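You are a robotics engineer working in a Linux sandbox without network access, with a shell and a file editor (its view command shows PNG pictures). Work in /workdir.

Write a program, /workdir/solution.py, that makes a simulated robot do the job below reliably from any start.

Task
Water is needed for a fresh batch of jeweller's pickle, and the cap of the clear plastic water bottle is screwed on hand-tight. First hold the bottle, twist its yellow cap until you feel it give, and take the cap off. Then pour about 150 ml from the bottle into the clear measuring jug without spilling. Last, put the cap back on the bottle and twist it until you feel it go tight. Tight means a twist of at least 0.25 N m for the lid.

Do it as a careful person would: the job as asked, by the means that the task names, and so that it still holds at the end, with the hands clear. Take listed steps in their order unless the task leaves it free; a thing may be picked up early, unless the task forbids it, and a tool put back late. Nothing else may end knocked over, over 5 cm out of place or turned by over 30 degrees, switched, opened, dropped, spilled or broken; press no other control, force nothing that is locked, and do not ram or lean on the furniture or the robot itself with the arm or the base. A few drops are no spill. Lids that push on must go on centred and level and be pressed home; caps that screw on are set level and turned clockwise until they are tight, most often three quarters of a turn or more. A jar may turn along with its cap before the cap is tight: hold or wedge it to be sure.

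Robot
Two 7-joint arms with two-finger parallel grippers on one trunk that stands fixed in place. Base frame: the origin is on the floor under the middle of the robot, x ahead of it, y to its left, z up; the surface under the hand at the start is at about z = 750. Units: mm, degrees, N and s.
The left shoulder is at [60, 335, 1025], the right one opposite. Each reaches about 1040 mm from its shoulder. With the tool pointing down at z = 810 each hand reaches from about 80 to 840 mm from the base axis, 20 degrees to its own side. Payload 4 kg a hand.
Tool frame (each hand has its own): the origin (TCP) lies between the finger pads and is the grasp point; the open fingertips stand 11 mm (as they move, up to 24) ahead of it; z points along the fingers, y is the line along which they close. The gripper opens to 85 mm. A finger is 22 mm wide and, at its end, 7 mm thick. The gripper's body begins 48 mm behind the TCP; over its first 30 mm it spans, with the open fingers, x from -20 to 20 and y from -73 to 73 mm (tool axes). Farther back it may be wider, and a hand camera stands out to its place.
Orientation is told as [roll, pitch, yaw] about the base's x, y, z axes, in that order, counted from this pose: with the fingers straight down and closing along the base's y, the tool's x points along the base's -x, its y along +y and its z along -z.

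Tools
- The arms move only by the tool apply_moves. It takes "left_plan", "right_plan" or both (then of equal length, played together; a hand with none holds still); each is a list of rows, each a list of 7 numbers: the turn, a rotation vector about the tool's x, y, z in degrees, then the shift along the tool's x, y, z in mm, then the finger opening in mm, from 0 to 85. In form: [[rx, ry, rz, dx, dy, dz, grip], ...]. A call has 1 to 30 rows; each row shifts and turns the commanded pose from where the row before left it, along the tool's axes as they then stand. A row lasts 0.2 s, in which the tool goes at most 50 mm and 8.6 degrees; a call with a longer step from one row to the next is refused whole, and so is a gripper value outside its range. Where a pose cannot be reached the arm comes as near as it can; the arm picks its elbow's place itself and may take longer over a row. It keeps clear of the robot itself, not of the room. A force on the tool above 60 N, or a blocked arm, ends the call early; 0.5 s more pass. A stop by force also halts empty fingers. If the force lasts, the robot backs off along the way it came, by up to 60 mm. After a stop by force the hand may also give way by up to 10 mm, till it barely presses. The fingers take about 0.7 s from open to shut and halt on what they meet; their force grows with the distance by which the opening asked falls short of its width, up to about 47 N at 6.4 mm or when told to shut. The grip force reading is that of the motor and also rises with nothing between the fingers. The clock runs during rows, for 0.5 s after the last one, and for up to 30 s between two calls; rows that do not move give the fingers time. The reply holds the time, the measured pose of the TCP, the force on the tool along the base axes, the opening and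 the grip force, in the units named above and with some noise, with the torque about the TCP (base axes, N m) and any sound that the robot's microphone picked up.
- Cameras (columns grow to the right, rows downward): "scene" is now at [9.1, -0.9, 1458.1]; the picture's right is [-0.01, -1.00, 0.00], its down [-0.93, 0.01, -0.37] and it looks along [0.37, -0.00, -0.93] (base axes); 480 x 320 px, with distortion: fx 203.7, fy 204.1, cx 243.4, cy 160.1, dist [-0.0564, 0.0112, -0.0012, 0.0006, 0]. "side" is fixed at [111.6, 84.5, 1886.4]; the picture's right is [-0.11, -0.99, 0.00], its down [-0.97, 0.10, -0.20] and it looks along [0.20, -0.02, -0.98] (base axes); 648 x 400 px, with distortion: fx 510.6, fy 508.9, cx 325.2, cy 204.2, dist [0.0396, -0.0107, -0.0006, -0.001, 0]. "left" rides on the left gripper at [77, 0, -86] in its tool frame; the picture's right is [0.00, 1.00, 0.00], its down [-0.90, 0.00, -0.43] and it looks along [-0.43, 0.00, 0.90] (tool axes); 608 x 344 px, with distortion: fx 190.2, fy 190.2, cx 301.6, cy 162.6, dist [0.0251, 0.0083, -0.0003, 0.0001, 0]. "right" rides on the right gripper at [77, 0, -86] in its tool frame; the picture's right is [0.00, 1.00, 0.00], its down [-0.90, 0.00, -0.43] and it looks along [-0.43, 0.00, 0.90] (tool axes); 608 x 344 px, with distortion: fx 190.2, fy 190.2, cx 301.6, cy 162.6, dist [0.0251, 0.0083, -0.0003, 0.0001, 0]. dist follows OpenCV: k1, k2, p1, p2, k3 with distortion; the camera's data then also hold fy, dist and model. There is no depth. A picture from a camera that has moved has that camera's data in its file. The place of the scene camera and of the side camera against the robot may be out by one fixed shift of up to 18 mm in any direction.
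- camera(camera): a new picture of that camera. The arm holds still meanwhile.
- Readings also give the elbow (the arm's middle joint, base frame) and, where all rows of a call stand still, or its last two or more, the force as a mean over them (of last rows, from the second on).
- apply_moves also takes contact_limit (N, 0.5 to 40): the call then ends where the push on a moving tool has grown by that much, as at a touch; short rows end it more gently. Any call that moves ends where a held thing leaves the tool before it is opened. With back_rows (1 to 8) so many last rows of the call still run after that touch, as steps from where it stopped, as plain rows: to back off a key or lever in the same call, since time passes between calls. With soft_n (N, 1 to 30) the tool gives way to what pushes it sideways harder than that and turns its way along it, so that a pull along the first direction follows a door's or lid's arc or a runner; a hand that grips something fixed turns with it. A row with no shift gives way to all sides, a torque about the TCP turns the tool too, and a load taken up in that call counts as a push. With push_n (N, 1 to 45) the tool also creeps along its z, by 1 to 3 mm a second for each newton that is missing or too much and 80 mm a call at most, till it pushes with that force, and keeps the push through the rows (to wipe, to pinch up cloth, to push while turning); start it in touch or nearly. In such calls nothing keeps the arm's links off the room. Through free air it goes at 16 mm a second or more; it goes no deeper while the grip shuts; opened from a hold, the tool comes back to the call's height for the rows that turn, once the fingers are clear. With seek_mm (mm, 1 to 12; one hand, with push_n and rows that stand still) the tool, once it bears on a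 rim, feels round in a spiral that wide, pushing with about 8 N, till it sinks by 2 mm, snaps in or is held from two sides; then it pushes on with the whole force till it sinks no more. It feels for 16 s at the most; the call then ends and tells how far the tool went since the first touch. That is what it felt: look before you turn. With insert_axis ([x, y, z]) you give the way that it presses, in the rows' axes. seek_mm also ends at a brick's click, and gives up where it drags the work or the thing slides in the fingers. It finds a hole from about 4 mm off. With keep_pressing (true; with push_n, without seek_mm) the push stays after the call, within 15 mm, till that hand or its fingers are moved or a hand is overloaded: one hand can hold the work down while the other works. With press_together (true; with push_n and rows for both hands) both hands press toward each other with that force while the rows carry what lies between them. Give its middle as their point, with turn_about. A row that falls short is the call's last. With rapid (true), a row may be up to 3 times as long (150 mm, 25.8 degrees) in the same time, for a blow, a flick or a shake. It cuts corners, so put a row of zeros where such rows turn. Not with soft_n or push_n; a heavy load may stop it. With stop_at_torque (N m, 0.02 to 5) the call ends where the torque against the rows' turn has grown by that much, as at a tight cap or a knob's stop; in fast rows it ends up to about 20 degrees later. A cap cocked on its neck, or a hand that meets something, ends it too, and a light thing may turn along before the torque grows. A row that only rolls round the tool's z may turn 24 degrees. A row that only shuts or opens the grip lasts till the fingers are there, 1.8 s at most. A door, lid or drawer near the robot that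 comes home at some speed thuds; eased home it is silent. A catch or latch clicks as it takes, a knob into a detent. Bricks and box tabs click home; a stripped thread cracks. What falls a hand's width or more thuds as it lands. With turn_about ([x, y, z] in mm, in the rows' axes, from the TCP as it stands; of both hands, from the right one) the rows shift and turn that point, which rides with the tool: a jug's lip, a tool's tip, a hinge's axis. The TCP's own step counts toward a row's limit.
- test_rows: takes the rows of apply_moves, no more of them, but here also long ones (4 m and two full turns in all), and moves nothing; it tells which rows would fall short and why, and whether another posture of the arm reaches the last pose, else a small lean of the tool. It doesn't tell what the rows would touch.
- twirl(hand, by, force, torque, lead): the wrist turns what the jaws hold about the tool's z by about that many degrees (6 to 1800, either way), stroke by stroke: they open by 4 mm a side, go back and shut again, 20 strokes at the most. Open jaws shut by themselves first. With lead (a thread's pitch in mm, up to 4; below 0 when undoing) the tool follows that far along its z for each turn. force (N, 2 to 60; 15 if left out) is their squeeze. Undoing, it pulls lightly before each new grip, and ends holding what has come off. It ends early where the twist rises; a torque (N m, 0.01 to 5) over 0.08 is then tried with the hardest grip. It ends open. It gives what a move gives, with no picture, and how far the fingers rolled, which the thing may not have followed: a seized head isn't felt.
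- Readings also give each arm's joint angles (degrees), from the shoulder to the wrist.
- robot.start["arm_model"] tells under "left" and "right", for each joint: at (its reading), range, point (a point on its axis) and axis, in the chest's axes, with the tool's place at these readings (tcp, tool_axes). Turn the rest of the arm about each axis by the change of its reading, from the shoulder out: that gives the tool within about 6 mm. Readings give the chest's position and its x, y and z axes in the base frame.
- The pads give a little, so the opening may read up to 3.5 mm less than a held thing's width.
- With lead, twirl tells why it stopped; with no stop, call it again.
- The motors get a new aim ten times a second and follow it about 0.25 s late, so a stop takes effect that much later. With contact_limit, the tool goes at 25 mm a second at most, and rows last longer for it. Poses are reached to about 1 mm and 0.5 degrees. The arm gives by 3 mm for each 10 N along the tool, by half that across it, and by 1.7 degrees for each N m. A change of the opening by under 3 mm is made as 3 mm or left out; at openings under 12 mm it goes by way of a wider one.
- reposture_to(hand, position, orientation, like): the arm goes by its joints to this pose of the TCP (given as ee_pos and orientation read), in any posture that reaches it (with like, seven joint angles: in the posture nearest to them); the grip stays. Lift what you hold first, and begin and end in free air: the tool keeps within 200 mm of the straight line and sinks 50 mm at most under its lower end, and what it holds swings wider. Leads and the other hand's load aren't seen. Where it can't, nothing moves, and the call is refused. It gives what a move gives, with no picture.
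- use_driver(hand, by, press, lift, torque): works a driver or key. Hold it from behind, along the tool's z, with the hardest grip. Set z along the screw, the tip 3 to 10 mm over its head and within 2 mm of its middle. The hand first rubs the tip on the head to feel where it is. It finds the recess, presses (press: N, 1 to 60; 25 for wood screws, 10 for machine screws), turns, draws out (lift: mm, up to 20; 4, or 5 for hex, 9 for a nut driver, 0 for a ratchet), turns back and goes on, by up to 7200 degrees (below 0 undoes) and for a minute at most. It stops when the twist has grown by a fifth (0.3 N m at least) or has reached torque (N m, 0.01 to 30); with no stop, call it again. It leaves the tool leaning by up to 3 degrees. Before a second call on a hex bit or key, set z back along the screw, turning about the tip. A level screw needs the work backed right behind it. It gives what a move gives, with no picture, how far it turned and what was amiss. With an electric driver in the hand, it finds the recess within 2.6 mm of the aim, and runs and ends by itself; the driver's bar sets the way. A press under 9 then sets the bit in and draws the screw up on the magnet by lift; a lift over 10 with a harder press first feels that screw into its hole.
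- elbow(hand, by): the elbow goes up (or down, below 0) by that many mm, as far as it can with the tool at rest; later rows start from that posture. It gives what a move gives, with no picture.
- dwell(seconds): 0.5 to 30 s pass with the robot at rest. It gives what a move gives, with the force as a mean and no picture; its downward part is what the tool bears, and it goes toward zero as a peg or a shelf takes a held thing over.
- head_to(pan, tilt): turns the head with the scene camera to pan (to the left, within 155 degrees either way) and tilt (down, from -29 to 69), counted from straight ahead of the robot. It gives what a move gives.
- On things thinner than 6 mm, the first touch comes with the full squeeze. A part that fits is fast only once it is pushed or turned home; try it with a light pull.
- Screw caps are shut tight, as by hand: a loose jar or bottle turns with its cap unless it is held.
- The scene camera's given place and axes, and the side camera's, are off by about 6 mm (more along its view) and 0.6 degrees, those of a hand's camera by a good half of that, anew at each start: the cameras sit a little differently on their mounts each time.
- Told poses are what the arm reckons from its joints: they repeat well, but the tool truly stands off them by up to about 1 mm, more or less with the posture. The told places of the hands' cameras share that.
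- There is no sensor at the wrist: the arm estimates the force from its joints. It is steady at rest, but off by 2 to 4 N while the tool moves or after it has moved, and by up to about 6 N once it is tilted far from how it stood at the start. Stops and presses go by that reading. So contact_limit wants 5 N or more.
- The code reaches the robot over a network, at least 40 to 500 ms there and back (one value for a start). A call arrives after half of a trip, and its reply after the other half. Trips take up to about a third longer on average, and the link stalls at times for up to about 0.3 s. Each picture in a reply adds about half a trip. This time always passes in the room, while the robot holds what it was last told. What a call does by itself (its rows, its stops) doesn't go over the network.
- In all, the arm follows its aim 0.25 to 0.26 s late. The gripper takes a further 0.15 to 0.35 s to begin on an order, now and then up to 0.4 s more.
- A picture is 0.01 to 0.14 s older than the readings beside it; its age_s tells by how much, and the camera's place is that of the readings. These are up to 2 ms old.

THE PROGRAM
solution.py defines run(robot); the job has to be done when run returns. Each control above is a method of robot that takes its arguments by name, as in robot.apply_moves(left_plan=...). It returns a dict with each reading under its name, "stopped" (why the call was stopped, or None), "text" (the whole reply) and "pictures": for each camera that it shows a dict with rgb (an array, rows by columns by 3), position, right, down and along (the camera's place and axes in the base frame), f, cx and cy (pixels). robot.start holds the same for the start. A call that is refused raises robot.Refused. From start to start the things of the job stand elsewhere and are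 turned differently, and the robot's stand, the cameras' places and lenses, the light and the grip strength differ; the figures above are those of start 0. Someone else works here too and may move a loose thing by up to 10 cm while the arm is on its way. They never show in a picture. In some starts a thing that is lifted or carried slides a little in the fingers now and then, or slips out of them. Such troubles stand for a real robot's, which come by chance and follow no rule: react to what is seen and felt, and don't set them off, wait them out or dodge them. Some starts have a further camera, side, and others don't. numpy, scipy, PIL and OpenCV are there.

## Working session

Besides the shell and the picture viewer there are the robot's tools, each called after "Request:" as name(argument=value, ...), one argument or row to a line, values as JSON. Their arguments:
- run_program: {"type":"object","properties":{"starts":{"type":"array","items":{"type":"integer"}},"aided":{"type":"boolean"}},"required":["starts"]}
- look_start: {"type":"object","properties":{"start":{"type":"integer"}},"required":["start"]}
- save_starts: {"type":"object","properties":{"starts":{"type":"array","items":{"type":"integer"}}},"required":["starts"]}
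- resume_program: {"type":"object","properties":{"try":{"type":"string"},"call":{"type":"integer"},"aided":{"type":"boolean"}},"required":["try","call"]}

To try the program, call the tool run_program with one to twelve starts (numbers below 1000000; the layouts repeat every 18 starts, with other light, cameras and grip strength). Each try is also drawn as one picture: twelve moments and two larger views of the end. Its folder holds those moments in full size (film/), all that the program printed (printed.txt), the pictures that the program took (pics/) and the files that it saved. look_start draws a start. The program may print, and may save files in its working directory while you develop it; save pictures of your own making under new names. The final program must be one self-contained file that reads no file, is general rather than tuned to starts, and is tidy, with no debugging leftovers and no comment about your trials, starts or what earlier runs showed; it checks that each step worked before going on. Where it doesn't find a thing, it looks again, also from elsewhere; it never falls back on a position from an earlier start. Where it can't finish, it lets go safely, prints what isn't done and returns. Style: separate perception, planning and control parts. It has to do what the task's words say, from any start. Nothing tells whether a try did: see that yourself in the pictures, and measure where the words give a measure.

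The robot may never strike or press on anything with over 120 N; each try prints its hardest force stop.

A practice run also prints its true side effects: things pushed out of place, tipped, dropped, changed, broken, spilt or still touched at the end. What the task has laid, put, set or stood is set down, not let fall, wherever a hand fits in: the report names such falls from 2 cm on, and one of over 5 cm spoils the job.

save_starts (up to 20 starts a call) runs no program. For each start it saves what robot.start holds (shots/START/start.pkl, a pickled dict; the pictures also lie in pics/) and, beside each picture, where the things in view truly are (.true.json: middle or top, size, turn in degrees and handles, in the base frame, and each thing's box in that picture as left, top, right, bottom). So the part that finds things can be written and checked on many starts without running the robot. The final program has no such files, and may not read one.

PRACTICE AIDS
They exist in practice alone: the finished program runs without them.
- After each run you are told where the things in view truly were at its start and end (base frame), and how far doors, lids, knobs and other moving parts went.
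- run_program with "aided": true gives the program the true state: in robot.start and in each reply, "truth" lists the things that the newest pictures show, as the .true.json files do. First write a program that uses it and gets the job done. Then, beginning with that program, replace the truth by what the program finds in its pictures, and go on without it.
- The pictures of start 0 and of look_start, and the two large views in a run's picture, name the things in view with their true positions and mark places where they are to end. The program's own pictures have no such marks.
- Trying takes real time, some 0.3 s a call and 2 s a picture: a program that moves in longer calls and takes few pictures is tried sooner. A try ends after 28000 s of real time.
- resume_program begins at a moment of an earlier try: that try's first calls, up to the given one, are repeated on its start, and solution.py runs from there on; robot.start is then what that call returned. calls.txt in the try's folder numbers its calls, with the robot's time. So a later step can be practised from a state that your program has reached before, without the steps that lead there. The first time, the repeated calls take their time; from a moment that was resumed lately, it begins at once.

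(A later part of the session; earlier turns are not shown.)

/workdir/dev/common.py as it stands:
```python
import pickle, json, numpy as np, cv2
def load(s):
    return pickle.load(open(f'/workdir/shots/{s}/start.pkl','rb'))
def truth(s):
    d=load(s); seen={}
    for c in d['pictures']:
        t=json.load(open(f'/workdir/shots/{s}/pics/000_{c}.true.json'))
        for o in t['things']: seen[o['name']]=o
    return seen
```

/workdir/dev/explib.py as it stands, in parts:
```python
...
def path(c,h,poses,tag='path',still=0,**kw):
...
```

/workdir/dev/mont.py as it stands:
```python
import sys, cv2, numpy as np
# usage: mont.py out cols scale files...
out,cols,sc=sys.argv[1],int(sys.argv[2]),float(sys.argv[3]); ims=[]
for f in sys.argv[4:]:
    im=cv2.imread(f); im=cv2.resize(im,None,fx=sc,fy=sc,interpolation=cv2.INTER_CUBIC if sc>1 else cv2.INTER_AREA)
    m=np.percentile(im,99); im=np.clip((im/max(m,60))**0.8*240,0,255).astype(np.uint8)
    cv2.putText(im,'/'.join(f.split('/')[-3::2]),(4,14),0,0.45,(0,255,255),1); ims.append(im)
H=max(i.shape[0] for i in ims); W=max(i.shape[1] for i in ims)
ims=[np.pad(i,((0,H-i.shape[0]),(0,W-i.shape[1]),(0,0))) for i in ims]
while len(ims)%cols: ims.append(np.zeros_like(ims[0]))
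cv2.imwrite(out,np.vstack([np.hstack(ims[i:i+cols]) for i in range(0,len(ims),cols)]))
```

Request:
resume_program(
  try="005_start3",
  call=55,
  aided=true,
)

```text
start 3: the program ran to its end; ended at 143 s after 55 calls; force stops 0; side effects: water is still touched; water/cap is still touched; picture: runs/006_start3/film.png
truly, at the start (base frame, mm): water bottle middle [274.0, 76.0, 856.0], turned -170.0 degrees; measuring jug middle [306.0, -196.0, 822.0], turned -98.0 degrees; lid middle [274.0, 76.0, 960.0], turned -170.0 degrees; lilac case lid middle [572.0, 153.0, 822.0], turned to -0.0 degrees (shut 0.0, open 105.0); butane can middle [530.0, 353.0, 833.0], turned 90.0 degrees
truly, at the end (base frame, mm): water bottle middle [255.0, -153.0, 1033.0], turned -170.0 degrees; measuring jug middle [306.0, -196.0, 822.0], turned -98.0 degrees; lid middle [322.0, -346.0, 895.0], turned 111.0 degrees; brush pot middle [560.0, -380.0, 792.0], turned 90.0 degrees; flux brush middle [534.0, -239.0, 753.0], turned 94.0 degrees; bench lamp middle [660.0, -476.0, 985.0], turned 90.0 degrees; flux dish middle [620.0, -250.0, 760.0], turned 90.0 degrees; lamp button middle [614.0, -516.0, 776.0], slid to -0.0 (shut 0.0, open 3.0); quench bowl middle [605.0, -125.0, 773.0], turned 90.0 degrees; steel heat shield middle [589.0, 5.0, 785.0], turned 90.0 degrees
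truly, parts that move: lilac case lid turns from 0 (shut) to 105 (open) degrees: -0 at the start, -0 to -0 on the way, -0 at the end; third hand swivel turns from -80 (shut) to 80 (open) degrees: 0 at the start, 0 to 0 on the way, 0 at the end; lamp button slides from 0 (shut) to 3 (open) mm: -0 at the start, -0 to -0 on the way, -0 at the end
r arm on something outside); the commanded pose is now the measured one
6 move t=85 p 274 76.3 1015.4 o -0.1 74.9 80 F 0.5 -1.5 -2.5 M -0.05 0.08 -0.32 w 58.8 q -56 55 -74 137 -47 33 134
7 move t=88 p 253.6 -152.8 1021.5 o 0 74.9 80 F -1.3 0 -3.5 M -0.23 -0.01 0.06 w 58.8 q -9 85 -100 130 -53 -29 130
8 path t=93 p 209.3 -113.6 902.7 o 54.9 15.8 126.2 F 0.3 -0.5 -1.6 M -0.05 -0.16 0.01 w 58.8 q -4 88 -95 111 -125 -44 147
12 th69 t=94 p 206.5 -113.3 908.9 o 56.5 13 126.6 F 0.6 -0.1 -1.9 M -0.11 -0.09 -0.14 w 58.8 | 1.4 0.8 0.8 M 0.06 0.33 0.33
14 dwell t=98 p 206.9 -112.6 909.3 o 56.5 13 126.6 F 0.8 -0.2 -2.4 M -0.16 -0.08 -0.17 w 58.8 | 1.4 0.8 0.9 M 0.07 0.33 0.33
17 th72 t=100 p 205.5 -112.3 914.4 o 56.4 10 126.6 F 0.8 -0.2 -2.6 M -0.23 -0.07 -0.18 w 58.8 | 1.4 0.7 0.9 M 0.09 0.33 0.32
19 dwell t=103 p 205.7 -112.2 914.3 o 56.4 10 126.6 F 0.8 -0.1 -2.4 M -0.22 -0.07 -0.18 w 58.8 | 1.3 0.7 0.9 M 0.07 0.33 0.33
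22 th74 t=105 p 205.4 -111.2 920 o 57.4 8.1 126.9 F 1.5 -0.4 -2.1 M -0.19 0.01 -0.36 w 58.8 | 1.3 0.6 0.9 M 0.1 0.32 0.33
24 dwell t=109 p 205.5 -111.3 919.9 o 57.4 8.1 126.9 F 1.4 -0.4 -2 M -0.19 0 -0.36 w 58.8 | 1.3 0.6 0.9 M 0.09 0.32 0.32
27 th76 t=110 p 204.5 -111.4 923 o 57.6 6 126.4 F 0.7 -1.1 -2.2 M -0.1 0.02 -0.31 w 58.8 | 1.3 0.6 0.9 M 0.11 0.32 0.33
29 dwell t=114 p 204.5 -111.3 922.9 o 57.7 6 126.4 F 0.8 -1.1 -2.2 M -0.1 0.02 -0.32 w 58.8 | 1.3 0.6 0.9 M 0.1 0.31 0.33
32 th78 t=115 p 205 -110.2 927.7 o 58.1 4 127 F 1 0.4 -1.9 M -0.27 0.03 -0.24 w 58.8 | 1.2 0.6 0.9 M 0.09 0.31 0.32
34 dwell t=119 p 204.7 -110.3 927.5 o 58.1 4 127 F 1.1 0.2 -1.8 M -0.25 0.03 -0.27 w 58.8 | 1.2 0.7 0.9 M 0.1 0.32 0.33
37 th80 t=121 p 203.7 -110.6 930.8 o 58.5 2.6 127 F 0.8 0.2 -1.2 M -0.1 -0.07 -0.2 w 58.8 | 1.3 0.6 0.9 M 0.09 0.32 0.34
39 dwell t=125 p 203.6 -110.6 930.9 o 58.5 2.6 127 F 0.7 0.3 -1.2 M -0.11 -0.08 -0.19 w 58.8 | 1.2 0.6 1 M 0.09 0.31 0.32
42 th82 t=126 p 203.1 -110.2 935.3 o 59.1 0 126.6 F 1.2 -0.4 -1.5 M -0.09 -0.01 -0.16 w 58.8 | 1.2 0.5 1 M 0.12 0.3 0.33
44 dwell t=130 p 203.5 -110.1 935.2 o 59.2 0 126.7 F 1.2 -0.1 -1.3 M -0.1 -0.03 -0.14 w 58.8 | 1.2 0.6 1 M 0.1 0.3 0.33
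47 th84 t=131 p 203.6 -110.5 939.9 o 59.6 -1.5 126.7 F 0.7 0.8 -1.1 M -0.19 -0.11 -0.1 w 58.8 | 1.2 0.5 0.9 M 0.12 0.3 0.32
49 dwell t=135 p 203.8 -110.4 940.3 o 59.6 -1.5 126.7 F 0.9 1.1 -0.8 M -0.22 -0.1 -0.09 w 58.8 | 1.2 0.5 1 M 0.12 0.29 0.31
52 path t=142 p 255.2 -152.5 1021.4 o 0.7 74.5 80.8 F 0.8 -0.7 -2 M -0.13 0.11 -0.43 w 58.8 | 1.3 0.4 0.3 M 0.22 0.38 0.37
```

```bash
cd /workdir/runs; D=$(ls -d 0* | tail -1); head -12 $D/printed.txt | cut -c1-200; ls $D/pics/*.png | xargs -n1 basename | tr '\n' ' '
```

```text
1 move t=76 p 273.6 76.2 1100.1 o -0.1 0.1 36.3 F 1.7 0.2 -0.2 M 0.24 0.26 -0.01 w 31.2 q 24 45 -90 70 47 104 116
2 move t=80 p 302.6 -379.1 1051.5 o 0 0 0.3 F 0.5 0 0.2 M 0.24 -0.05 0.02 w 31.2 q -71 52 -127 111 40 103 121
3 move t=82 p 323 -352.2 909.6 o 20.8 0.1 0.4 F 1.3 0.4 -0.4 M 0.1 0.28 0.39 w 31.2 q -74 75 -114 125 52 82 123
    >> stopped in row 6 (right hand): the arm was blocked (upper arm on something outside); the commanded pose is now the measured one
6 move t=85 p 274 76.3 1015.4 o -0.1 74.9 80 F 0.5 -1.5 -2.5 M -0.05 0.08 -0.32 w 58.8 q -56 55 -74 137 -47 33 134
7 move t=88 p 253.6 -152.8 1021.5 o 0 74.9 80 F -1.3 0 -3.5 M -0.23 -0.01 0.06 w 58.8 q -9 85 -100 130 -53 -29 130
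8 path t=93 p 209.3 -113.6 902.7 o 54.9 15.8 126.2 F 0.3 -0.5 -1.6 M -0.05 -0.16 0.01 w 58.8 q -4 88 -95 111 -125 -44 147
12 th69 t=94 p 206.5 -113.3 908.9 o 56.5 13 126.6 F 0.6 -0.1 -1.9 M -0.11 -0.09 -0.14 w 58.8 | 1.4 0.8 0.8 M 0.06 0.33 0.33
14 dwell t=98 p 206.9 -112.6 909.3 o 56.5 13 126.6 F 0.8 -0.2 -2.4 M -0.16 -0.08 -0.17 w 58.8 | 1.4 0.8 0.9 M 0.07 0.33 0.33
17 th72 t=100 p 205.5 -112.3 914.4 o 56.4 10 126.6 F 0.8 -0.2 -2.6 M -0.23 -0.07 -0.18 w 58.8 | 1.4 0.7 0.9 M 0.09 0.33 0.32
19 dwell t=103 p 205.7 -112.2 914.3 o 56.4 10 126.6 F 0.8 -0.1 -2.4 M -0.22 -0.07 -0.18 w 58.8 | 1.3 0.7 0.9 M 0.07 0.33 0.33
22 th74 t=105 p 205.4 -111.2 920 o 57.4 8.1 126.9 F 1.5 -0.4 -2.1 M -0.19 0.01 -0.36 w 58.8 | 1.3 0.6 0.9 M 0.1 0.32 0.33
070_left.png 075_right.png 076_left.png 082_right.png 083_left.png 084_scene.png 086_right.png 088_right.png 090_left.png 092_right.png 094_right.png 096_left.png 098_right.png 100_right.png 101_left.png 104_right.png 106_right.png 107_left.png 110_right.png 112_right.png 113_left.png 115_right.png 118_right.png 119_left.png 121_right.png 123_right.png 124_left.png 127_right.png 129_right.png 130_left.png 133_right.png 134_left.png 135_scene.png 
```

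```bash
cd /workdir/dev; P=../runs/006_start3/pics; python3 mont.py m0.png 3 0.85 $P/075_right.png $P/082_right.png $P/092_right.png $P/098_right.png $P/104_right.png $P/110_right.png $P/115_right.png $P/121_right.png $P/133_right.png $P/083_left.png $P/113_left.png $P/134_left.png
```

```text
(no output)
```

View /workdir/dev/m0.png

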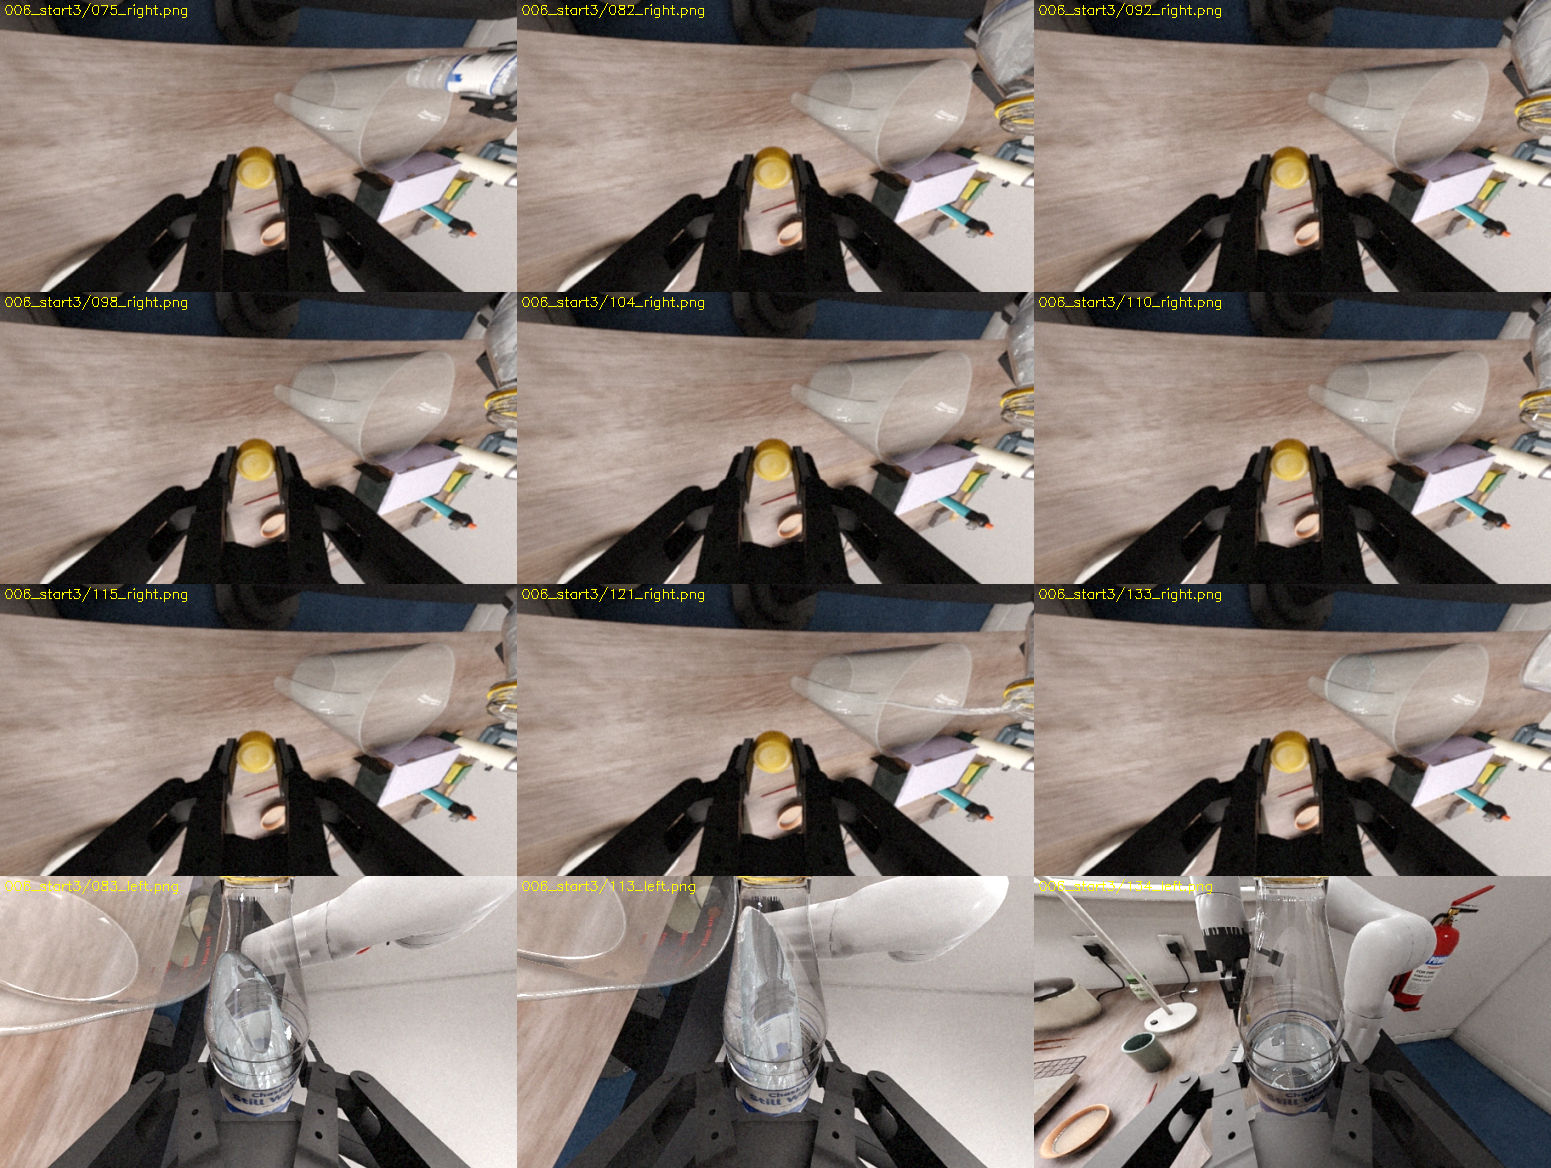

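View /workdir/runs/006_start3/film.png

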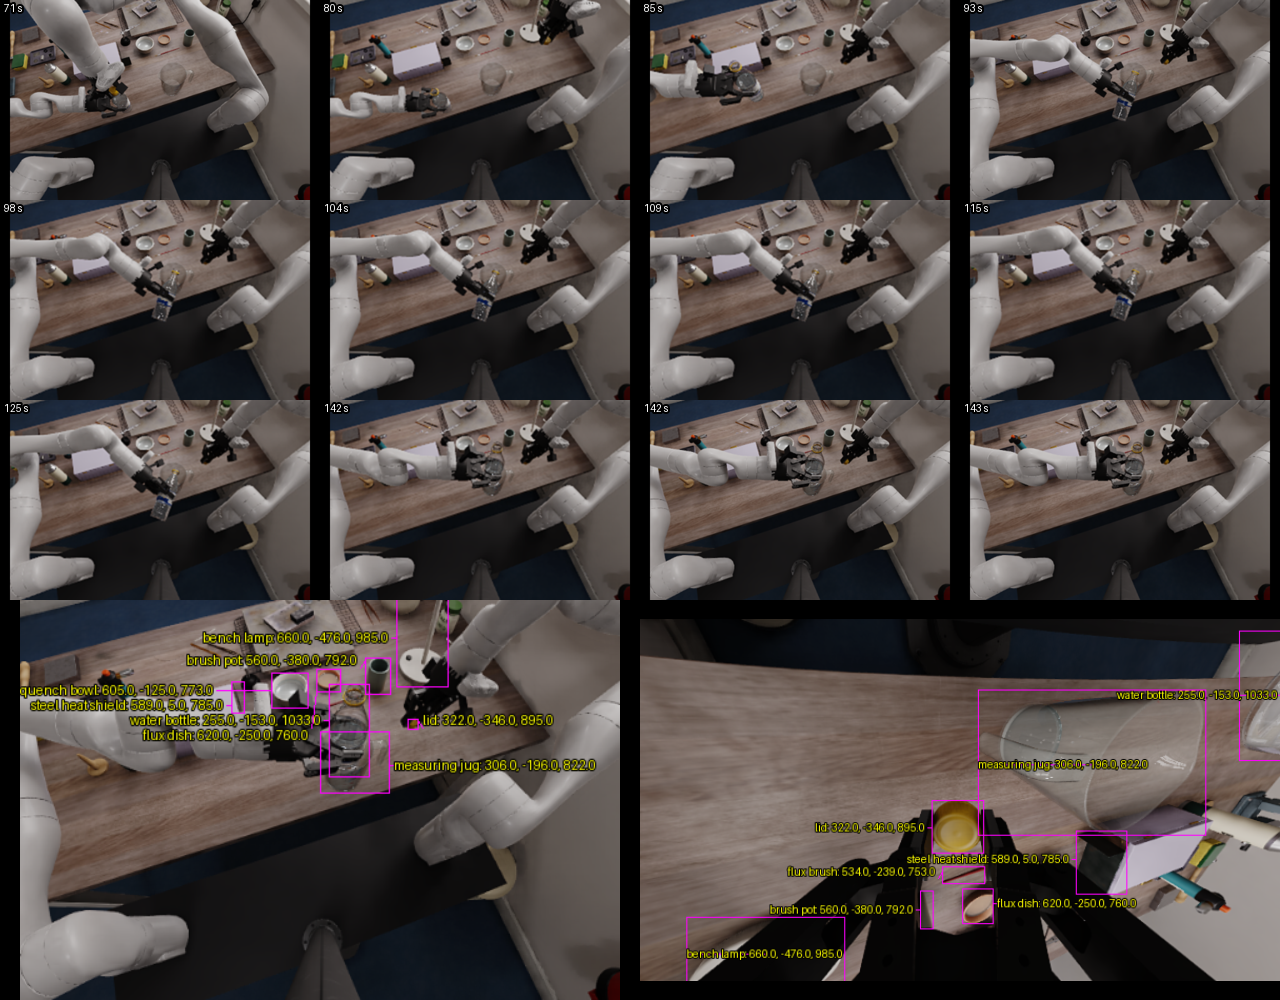

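```bash
cd /workdir/dev; P=../runs/006_start3/pics; python3 -c "
import cv2, numpy as np
L=lambda n: cv2.imread('$P/%03d_right.png'%n).astype(np.float32)
ref=(L(86)+L(88)+L(92)+L(94))/4
rows=[]
for ns in ([112,118,123,129],):
    a=[];b=[]
    for n in ns:
        im=L(n); d=cv2.GaussianBlur(im-ref,(0,0),1)
        a.append(cv2.resize(np.clip(im[40:170,310:440]*1.6,0,255),None,fx=3,fy=3,interpolation=cv2.INTER_CUBIC))
        b.append(cv2.resize(np.clip(128+d[40:170,310:440]*6,0,255),None,fx=3,fy=3,interpolation=cv2.INTER_CUBIC))
    rows+=[np.hstack(a),np.hstack(b)]
cv2.imwrite('m0.png',np.vstack(rows).astype(np.uint8))
"
```

```text
(no output)
```

View /workdir/dev/m0.png

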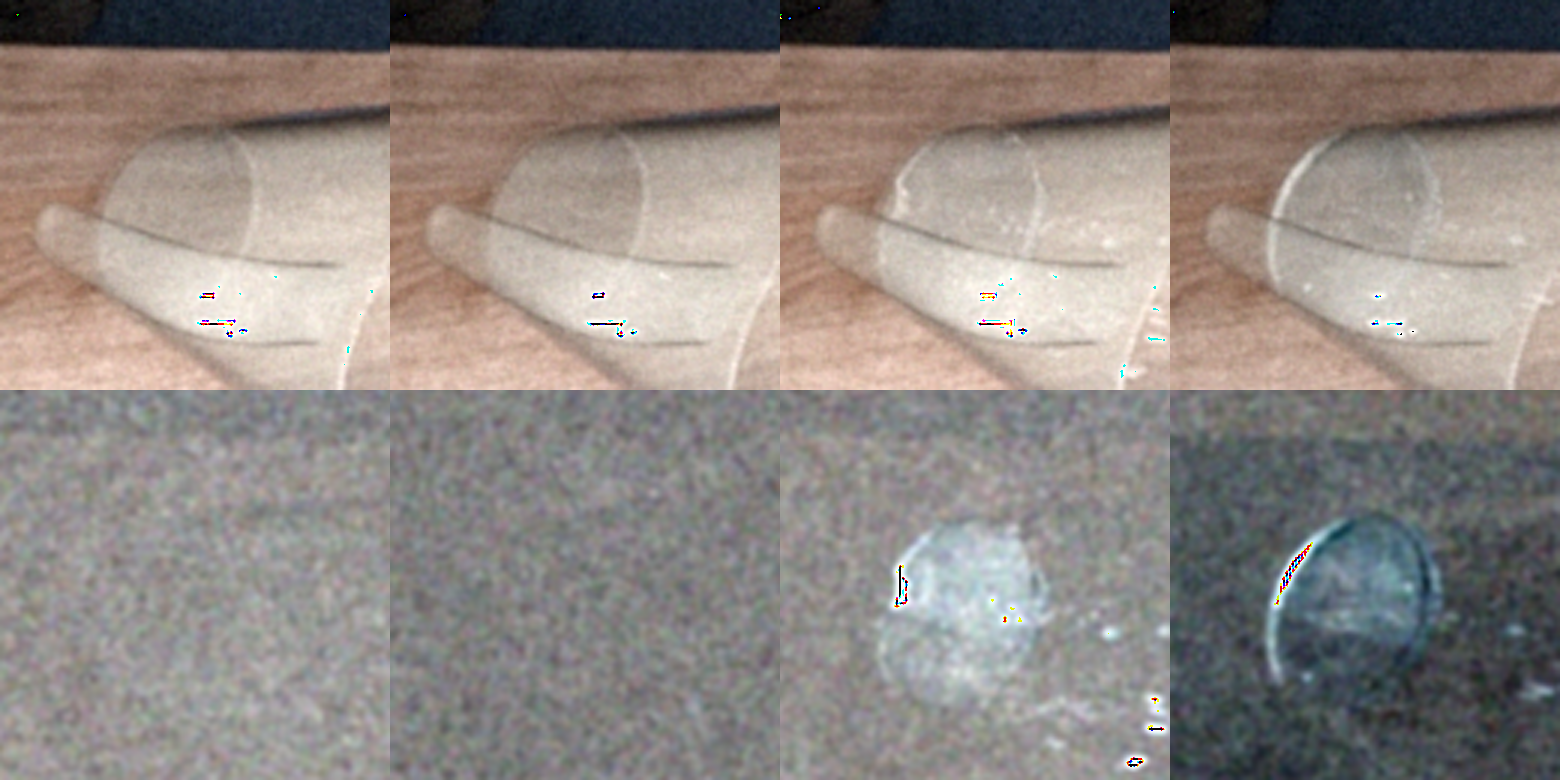

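```bash
cd /workdir/dev; P=../runs/006_start3/pics; python3 -c "
import cv2, numpy as np
a=[];b=[]
for n in (76,83,101,113,130,134):
    im=cv2.imread('$P/%03d_left.png'%n).astype(np.float32)[0:290,230:375]
    a.append(np.clip(cv2.resize(im*1.6,None,fx=1.8,fy=1.8,interpolation=cv2.INTER_CUBIC),0,255))
    g=cv2.GaussianBlur(im,(0,0),1.0)+8; c=np.log(g[...,0]*g[...,1])/2-np.log(g[...,2])
    b.append(np.repeat(np.clip(cv2.resize(128+c*900,None,fx=1.8,fy=1.8,interpolation=cv2.INTER_CUBIC),0,255)[...,None],3,2))
cv2.imwrite('m0.png',np.vstack([np.hstack(a),np.hstack(b)]).astype(np.uint8))
"; python3 -c "import torch" ; python3 -c "import sklearn"; pip list 2>/dev/null | head -40
```

```text
Traceback (most recent call last):
  File "<string>", line 1, in <module>
    import torch
ModuleNotFoundError: No module named 'torch'
Traceback (most recent call last):
  File "<string>", line 1, in <module>
    import sklearn
ModuleNotFoundError: No module named 'sklearn'
```

View /workdir/dev/m0.png

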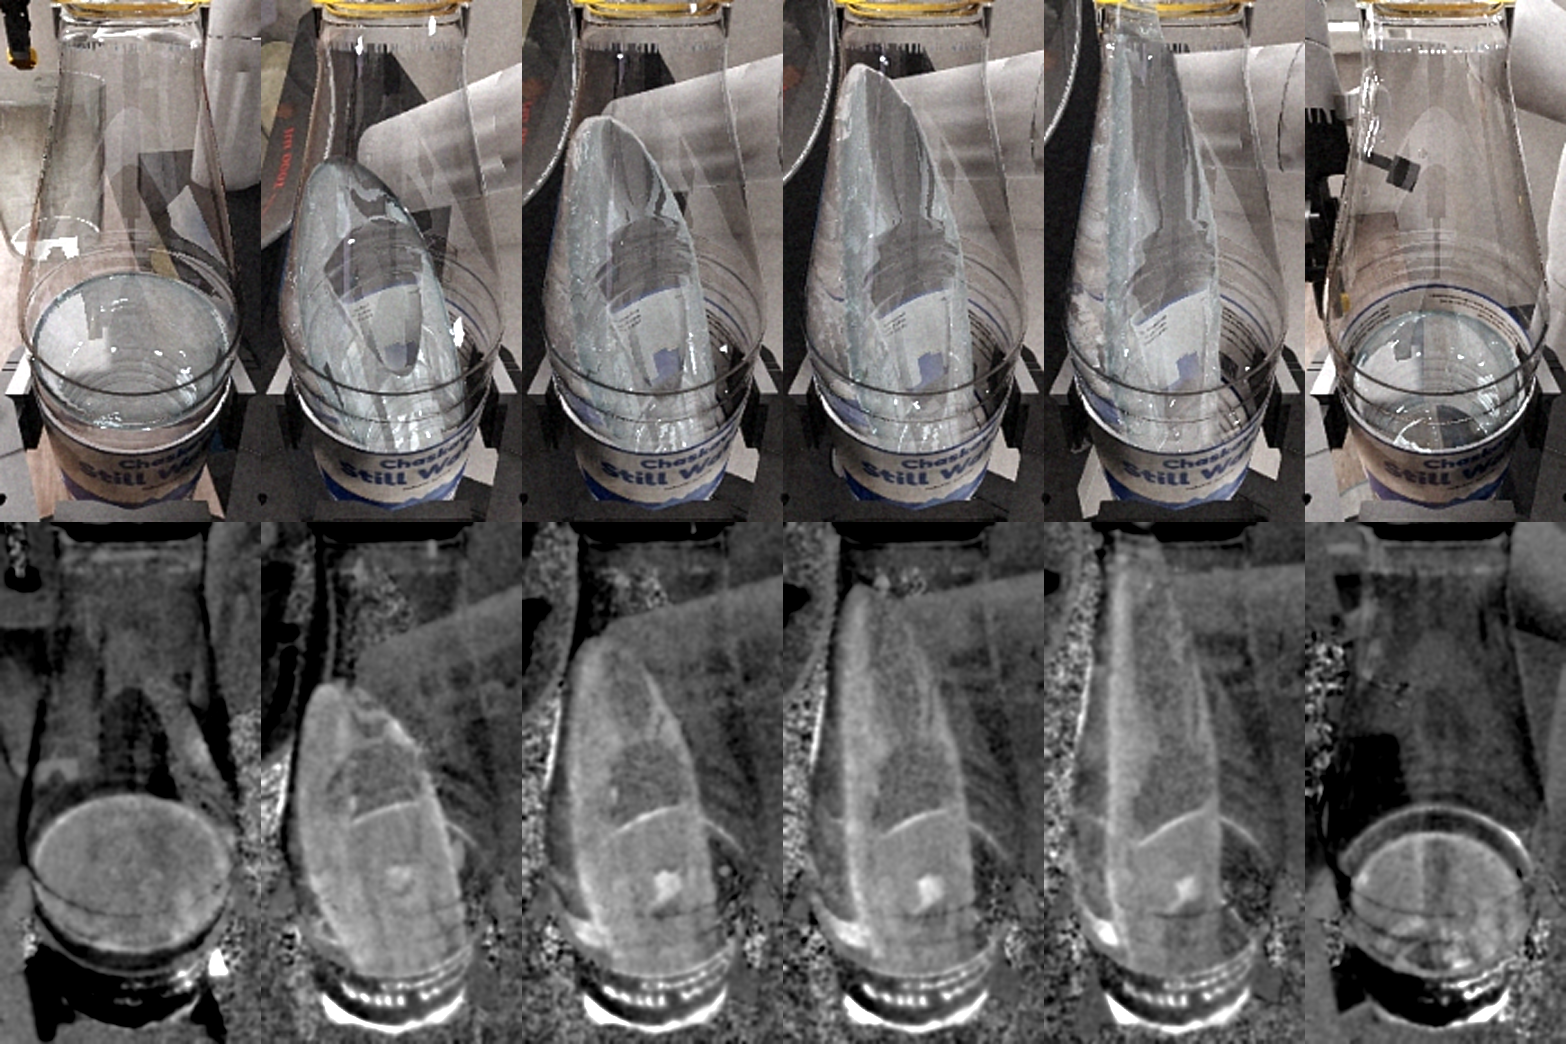

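```bash
cd /workdir/dev; cat >> common.py <<'E'
def proj(p,X):
    d=np.asarray(X,float)-np.asarray(p['position']); z=d@np.asarray(p['along']); z=np.where(z>1,z,np.nan)
    x=d@np.asarray(p['right'])/z; y=d@np.asarray(p['down'])/z
    k=p['dist']; r2=x*x+y*y; g=1+k[0]*r2+k[1]*r2*r2
    xd=x*g+2*k[2]*x*y+k[3]*(r2+2*x*x); yd=y*g+k[2]*(r2+2*y*y)+2*k[3]*x*y
    return np.stack([p['cx']+p['f']*xd, p['cy']+p['fy']*yd],-1)
def pic(path):
    p=json.load(open(path[:-4]+'.json')); p['rgb']=cv2.imread(path)[...,::-1].copy()
    for k in('position','right','down','along'): p[k]=np.array(p[k])
    return p
E
python3 -c "
from common import *
rows=[]
for s in [1,3,7,8,9,11,14,16]:
    d=load(s); t=truth(s); row=[]
    for c in ['scene','right']:
        p=d['pictures'][c]
        u,v=proj(p,t['measuring jug']['centre'])
        n=110 if c=='scene' else 180
        im=cv2.getRectSubPix(p['rgb'],(n,n),(float(u),float(v))).astype(np.float32)
        g=cv2.GaussianBlur(im,(0,0),1.0)+8; ch=np.log(g[...,1])-np.log(g[...,0]); ch-=np.median(ch)
        row.append(cv2.resize(np.clip(im*1.5,0,255),(195,195),interpolation=cv2.INTER_AREA if n>195 else cv2.INTER_LINEAR))
        row.append(cv2.resize(np.repeat(np.clip(100+ch*1200,0,255)[...,None],3,2),(195,195)))
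    rows.append(np.vstack(row))
cv2.imwrite('m0.png',np.hstack(rows)[...,::-1].astype(np.uint8))
"
```

```text
(no output)
```

View /workdir/dev/m0.png

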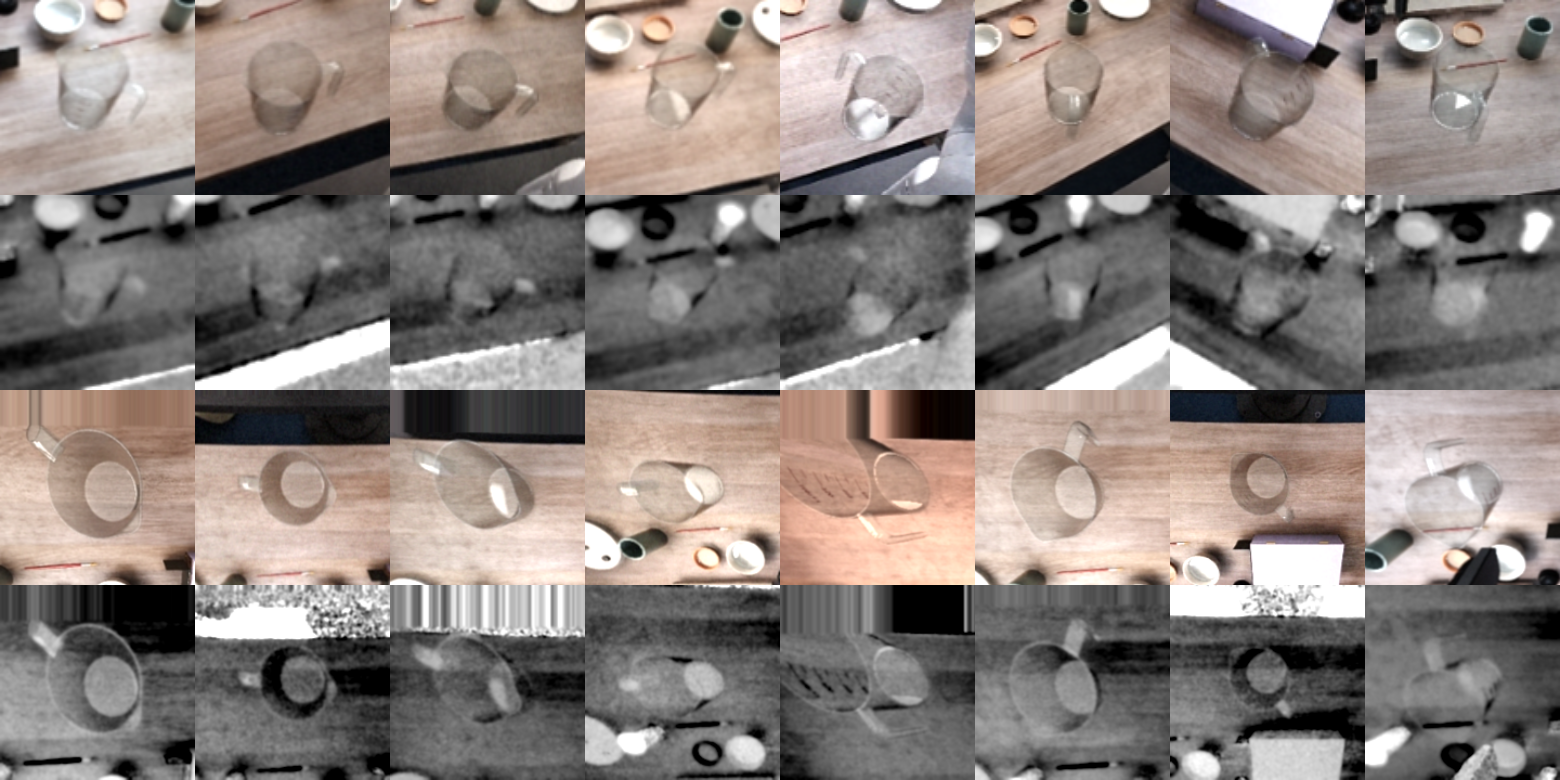

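Request:
save_starts(
  starts=[18,19,20,21,22,23,24,25,26,27,28,29,30,31,32,33,34,35],
)

```text
shots/18: start.pkl, pics/000_scene.true.json, pics/000_right.true.json, pics/000_left.true.json, pics/000_side.true.json
shots/19: start.pkl, pics/000_scene.true.json, pics/000_right.true.json, pics/000_left.true.json, pics/000_side.true.json
shots/20: start.pkl, pics/000_scene.true.json, pics/000_right.true.json, pics/000_left.true.json, pics/000_side.true.json
shots/21: start.pkl, pics/000_scene.true.json, pics/000_right.true.json, pics/000_left.true.json, pics/000_side.true.json
shots/22: start.pkl, pics/000_scene.true.json, pics/000_right.true.json, pics/000_left.true.json, pics/000_side.true.json
shots/23: start.pkl, pics/000_scene.true.json, pics/000_right.true.json, pics/000_left.true.json, pics/000_side.true.json
shots/24: start.pkl, pics/000_scene.true.json, pics/000_right.true.json, pics/000_left.true.json, pics/000_side.true.json
shots/25: start.pkl, pics/000_scene.true.json, pics/000_right.true.json, pics/000_left.true.json, pics/000_side.true.json
shots/26: start.pkl, pics/000_scene.true.json, pics/000_right.true.json, pics/000_left.true.json, pics/000_side.true.json
shots/27: start.pkl, pics/000_scene.true.json, pics/000_right.true.json, pics/000_left.true.json, pics/000_side.true.json
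shots/28: start.pkl, pics/000_scene.true.json, pics/000_right.true.json, pics/000_left.true.json, pics/000_side.true.json
shots/29: start.pkl, pics/000_scene.true.json, pics/000_right.true.json, pics/000_left.true.json, pics/000_side.true.json
shots/30: start.pkl, pics/000_scene.true.json, pics/000_right.true.json, pics/000_left.true.json, pics/000_side.true.json
shots/31: start.pkl, pics/000_scene.true.json, pics/000_right.true.json, pics/000_left.true.json, pics/000_side.true.json
shots/32: start.pkl, pics/000_scene.true.json, pics/000_right.true.json, pics/000_left.true.json, pics/000_side.true.json
shots/33: start.pkl, pics/000_scene.true.json, pics/000_right.true.json, pics/000_left.true.json, pics/000_side.true.json
shots/34: start.pkl, pics/000_scene.true.json, pics/000_right.true.json, pics/000_left.true.json, pics/000_side.true.json
shots/35: start.pkl, pics/000_scene.true.json, pics/000_right.true.json, pics/000_left.true.json, pics/000_side.true.json
```

```bash
cd /workdir/dev; cat > jugfit.py <<'E'
from common import *
from scipy.ndimage import map_coordinates
def tensor(p,sig,blur):
    g=np.log(cv2.GaussianBlur(p['rgb'].astype(np.float32),(0,0),sig).mean(2)+6)
    gx=cv2.Sobel(g,cv2.CV_32F,1,0,ksize=3)/8; gy=cv2.Sobel(g,cv2.CV_32F,0,1,ksize=3)/8
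    m=gx*gx+gy*gy; w=1/(m+4*np.median(m))
    T=np.dstack([(gx*gx-gy*gy)*w,2*gx*gy*w])
    return cv2.GaussianBlur(T,(0,0),blur) if blur else T
A=np.linspace(0,2*np.pi,72,endpoint=False); C=np.stack([np.cos(A),np.sin(A),0*A],1)
def ring(p,T,c,r):
    uv=proj(p,np.asarray(c)[...,None,:]+r*C); t=np.roll(uv,-1,-2)-np.roll(uv,1,-2); t/=np.linalg.norm(t,axis=-1,keepdims=True)
    uv=np.nan_to_num(uv,nan=-9); t=np.nan_to_num(t)
    a=map_coordinates(T[...,0],[uv[...,1],uv[...,0]],order=1); b=map_coordinates(T[...,1],[uv[...,1],uv[...,0]],order=1)
    return (-(a*(t[...,0]**2-t[...,1]**2)+b*2*t[...,0]*t[...,1])).mean(-1)
if __name__=='__main__':
    D=[]
    for s in range(36):
        d=load(s); j=truth(s)['measuring jug']; p=d['pictures']['right']; D.append((p,tensor(p,0.8,0.5),np.array(j['centre']),np.radians(j['yaw'])))
    for name,zs,rs in (('rim',[885,890,895,900],np.arange(52,66,2)),('base',[746,750,754,758,762],np.arange(38,56,2))):
        res=[]
        for off in np.arange(-24,9,4):
            for z in zs:
                for r in rs:
                    res.append((np.mean([ring(p,T,[c[0]+off*np.cos(y),c[1]+off*np.sin(y),z],r) for p,T,c,y in D]),off,z,r))
        res.sort(reverse=True); print(name,np.round(res[:6],3).tolist())
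    print([len(load(s)['pictures']) for s in range(18,36)])
    print([(truth(s)['water bottle']['centre'][:2],truth(s)['measuring jug']['centre'][:2]) for s in range(18,22)])
E
python3 jugfit.py
```

```text
rim [[0.302, -16.0, 890.0, 58.0], [0.291, -16.0, 895.0, 58.0], [0.29, -16.0, 885.0, 58.0], [0.284, -16.0, 885.0, 60.0], [0.281, -16.0, 890.0, 60.0], [0.274, -12.0, 890.0, 58.0]]
base [[0.436, -16.0, 754.0, 48.0], [0.426, -16.0, 758.0, 48.0], [0.423, -16.0, 750.0, 48.0], [0.42, -16.0, 750.0, 50.0], [0.419, -12.0, 754.0, 48.0], [0.418, -16.0, 754.0, 50.0]]
[4, 4, 4, 4, 4, 4, 4, 4, 4, 4, 4, 4, 4, 4, 4, 4, 4, 4]
[([392.0, 246.0], [388.0, -236.0]), ([216.0, 108.0], [335.0, -232.0]), ([286.0, -17.0], [307.0, -328.0]), ([274.0, 76.0], [306.0, -196.0])]
```

```bash
cd /workdir/dev; cat > jugdet.py <<'E'
from jugfit import *
import time
def curve_score(p,T,P,Q):
    uv=proj(p,P); t=proj(p,Q)-uv; t/=np.linalg.norm(t,axis=-1,keepdims=True)+1e-9
    uv=np.nan_to_num(uv,nan=-9).astype(np.float32); t=np.nan_to_num(t)
    s=cv2.remap(T,uv[...,0],uv[...,1],cv2.INTER_LINEAR)
    return (-(s[...,0]*(t[...,0]**2-t[...,1]**2)+s[...,1]*2*t[...,0]*t[...,1])).mean(-1)
A=np.linspace(0,2*np.pi,40,endpoint=False); C=np.stack([np.cos(A),np.sin(A),0*A],1); Tn=np.stack([-np.sin(A),np.cos(A),0*A],1)
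def parts(p,T,G):
    G3=np.c_[G,np.full(len(G),750.)][:,None]
    out=[]
    for z,r in((142,58.5),(4,48.5)):
        P=G3+[0,0,z]+r*C; out.append(curve_score(p,T,P,P+Tn))
    # silhouette lines
    v=p['position']-G3[:,0]; d=np.hypot(v[:,0],v[:,1]); rc=48.5+10/138*(v[:,2]-4)
    ok=d>rc*1.1; half=np.arccos(np.clip(rc/d,-1,1)); a0=np.arctan2(v[:,1],v[:,0]); s=0
    zz=np.linspace(10,135,10); rr=49+10/138*(zz-4)
    for sg in(-1,1):
        a=a0+sg*half; u=np.stack([np.cos(a),np.sin(a),0*a],1)[:,None]
        P=G3+u*rr[:,None]+np.array([0,0,1])*zz[:,None]
        s=s+curve_score(p,T,P,P+u*10/138+[0,0,1])/2
    out.append(np.where(ok,s,0))
    return np.array(out)
if __name__=='__main__':
    xs,ys=np.arange(150,650,6.),np.arange(-600,400,6.); G=np.stack(np.meshgrid(xs,ys,indexing='ij'),-1).reshape(-1,2)
    for s in range(36):
        d=load(s); j=truth(s)['measuring jug']; y=np.radians(j['yaw']); J=np.array(j['centre'][:2])-16*np.array([np.cos(y),np.sin(y)])
        near=np.linalg.norm(G-J,axis=1)<20; far=np.linalg.norm(G-J,axis=1)>40; tot=0; o=''; t0=time.time()
        for c in('scene','left','right'):
            p=d['pictures'][c]; P=parts(p,tensor(p,0.8,1.0),G); S=P[0]+P[1]+0.5*P[2]; tot=tot+S
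            i=np.argmax(np.where(near,S,-9))
            o+=' %s %.2f/%.2f (%.2f %.2f %.2f)'%(c[0],S[near].max(),S[far].max(),*P[:,i])
        print(s,'err %.0f'%np.linalg.norm(G[tot.argmax()]-J),'%.2f/%.2f'%(tot[near].max(),tot[far].max()),o)
    print(time.time()-t0)
E
python3 jugdet.py
```

```text
0 err 2 1.67/1.35  s 0.93/0.78 (0.28 0.31 0.68) l 0.06/0.63 (0.00 0.06 0.00) r 1.19/0.79 (0.35 0.53 0.62)
1 err 4 2.39/1.25  s 0.91/0.87 (0.32 0.25 0.68) l 1.03/0.69 (0.16 0.50 0.73) r 1.08/0.65 (0.49 0.59 0.00)
2 err 11 2.34/1.54  s 1.02/0.82 (0.31 0.47 0.48) l 0.79/0.89 (0.15 0.42 0.45) r 0.95/0.90 (0.42 0.48 0.11)
3 err 4 2.37/1.44  s 1.02/0.83 (0.41 0.27 0.68) l 1.08/0.59 (0.29 0.43 0.70) r 0.93/0.76 (0.43 0.50 0.00)
4 err 2 2.00/1.54  s 1.17/0.87 (0.42 0.51 0.46) l 0.50/0.59 (0.00 0.37 0.26) r 0.81/0.76 (0.28 0.53 0.00)
5 err 5 2.75/1.65  s 0.92/0.85 (0.36 0.26 0.59) l 1.01/0.63 (0.17 0.50 0.68) r 1.22/0.98 (0.46 0.55 0.43)
6 err 1 2.47/1.34  s 0.84/0.83 (0.30 0.24 0.61) l 1.10/0.70 (0.26 0.52 0.65) r 1.05/0.69 (0.38 0.42 0.51)
7 err 4 2.06/1.28  s 1.17/0.82 (0.44 0.35 0.76) l 0.01/0.76 (0.00 0.01 0.00) r 1.15/0.71 (0.38 0.48 0.58)
8 err 5 2.36/1.40  s 0.84/0.74 (0.21 0.36 0.55) l 0.81/0.66 (0.00 0.59 0.45) r 1.00/0.86 (0.23 0.45 0.63)
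9 err 8 1.82/1.42  s 1.02/0.78 (0.29 0.40 0.65) l 0.33/0.72 (0.00 0.28 0.11) r 0.78/0.73 (0.14 0.42 0.43)
10 err 7 2.00/1.45  s 1.10/0.85 (0.35 0.41 0.67) l 0.00/0.66 (0.00 0.00 0.00) r 1.24/0.61 (0.34 0.54 0.71)
11 err 5 2.93/1.73  s 1.00/0.77 (0.33 0.35 0.65) l 1.25/1.01 (0.37 0.55 0.66) r 1.24/0.70 (0.46 0.55 0.47)
12 err 6 2.69/1.29  s 0.89/0.85 (0.31 0.24 0.67) l 0.85/0.53 (0.14 0.41 0.61) r 1.09/0.66 (0.41 0.41 0.55)
13 err 5 1.79/1.34  s 0.90/0.82 (0.28 0.29 0.65) l 1.02/0.63 (0.36 0.31 0.71) r 0.83/0.55 (0.30 0.53 0.00)
14 err 4 2.31/1.46  s 0.96/0.81 (0.35 0.29 0.65) l 1.35/0.73 (0.37 0.59 0.78) r 0.84/0.62 (0.36 0.48 0.00)
15 err 3 2.36/1.58  s 1.28/0.82 (0.48 0.53 0.53) l 1.26/0.69 (0.33 0.58 0.71) r 1.10/0.75 (0.35 0.51 0.50)
16 err 4 2.64/1.21  s 0.74/0.86 (0.19 0.30 0.51) l 1.16/0.70 (0.28 0.54 0.67) r 0.96/0.71 (0.29 0.36 0.64)
17 err 7 1.69/1.25  s 0.83/0.72 (0.27 0.28 0.56) l 0.76/0.63 (0.00 0.54 0.43) r 0.92/0.52 (0.27 0.36 0.56)
18 err 4 3.43/1.19  s 1.01/0.82 (0.38 0.30 0.66) l 1.13/0.66 (0.23 0.52 0.75) r 1.42/0.76 (0.52 0.53 0.74)
19 err 4 2.30/1.26  s 0.87/0.83 (0.30 0.24 0.66) l 1.16/0.82 (0.22 0.56 0.74) r 0.96/0.55 (0.34 0.45 0.35)
20 err 5 1.71/1.26  s 0.98/0.82 (0.26 0.46 0.53) l 0.59/0.55 (-0.00 0.40 0.39) r 0.92/0.60 (0.38 0.54 0.00)
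21 err 2 2.60/1.51  s 1.14/0.83 (0.46 0.35 0.66) l 1.33/0.75 (0.35 0.57 0.83) r 0.95/0.92 (0.42 0.53 0.00)
22 err 2 1.81/1.47  s 1.13/0.74 (0.40 0.45 0.56) l 0.31/0.67 (0.00 0.20 0.20) r 0.78/0.64 (0.23 0.55 0.00)
23 err 5 2.05/1.23  s 0.88/0.78 (0.32 0.25 0.62) l 0.97/0.52 (0.14 0.49 0.67) r 0.99/0.68 (0.28 0.47 0.48)
24 err 1 2.83/1.34  s 0.89/0.74 (0.29 0.27 0.66) l 1.12/0.75 (0.18 0.59 0.70) r 0.93/0.62 (0.27 0.40 0.51)
25 err 2 2.88/1.52  s 1.12/0.83 (0.40 0.38 0.68) l 0.92/0.62 (0.04 0.58 0.59) r 1.17/0.64 (0.36 0.51 0.60)
26 err 1 2.31/1.44  s 0.83/0.75 (0.23 0.32 0.58) l 1.02/0.82 (0.16 0.52 0.67) r 1.08/0.73 (0.24 0.55 0.57)
27 err 6 1.94/1.36  s 0.97/0.86 (0.29 0.37 0.61) l 0.43/0.72 (0.00 0.33 0.20) r 0.93/0.62 (0.22 0.46 0.51)
28 err 7 2.14/1.47  s 1.01/0.87 (0.34 0.33 0.68) l 0.32/0.81 (0.00 0.27 0.11) r 1.29/0.65 (0.41 0.50 0.76)
29 err 1 2.29/1.40  s 0.76/0.76 (0.23 0.26 0.53) l 0.84/0.55 (0.09 0.49 0.51) r 1.11/0.70 (0.35 0.51 0.50)
30 err 0 2.41/1.42  s 0.98/0.87 (0.30 0.33 0.72) l 1.17/0.82 (0.30 0.50 0.73) r 1.14/0.84 (0.42 0.49 0.46)
31 err 5 2.63/1.49  s 0.85/0.88 (0.27 0.23 0.69) l 1.06/0.60 (0.30 0.38 0.78) r 1.06/0.68 (0.37 0.45 0.47)
32 err 5 2.52/1.96  s 1.06/0.73 (0.35 0.38 0.66) l 0.48/0.46 (0.00 0.39 0.18) r 1.05/0.95 (0.43 0.53 0.18)
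33 err 23 1.09/1.12  s 0.69/0.80 (0.28 0.18 0.44) l 0.00/0.55 (0.00 0.00 0.00) r 0.98/0.76 (0.35 0.45 0.36)
34 err 6 1.85/1.33  s 0.64/0.77 (0.12 0.28 0.48) l 0.91/0.63 (0.25 0.33 0.66) r 0.64/0.72 (0.21 0.16 0.54)
35 err 2 2.53/1.35  s 0.95/0.89 (0.31 0.38 0.51) l 1.04/0.66 (0.13 0.60 0.60) r 1.08/0.63 (0.29 0.43 0.73)
0.5446531772613525
```

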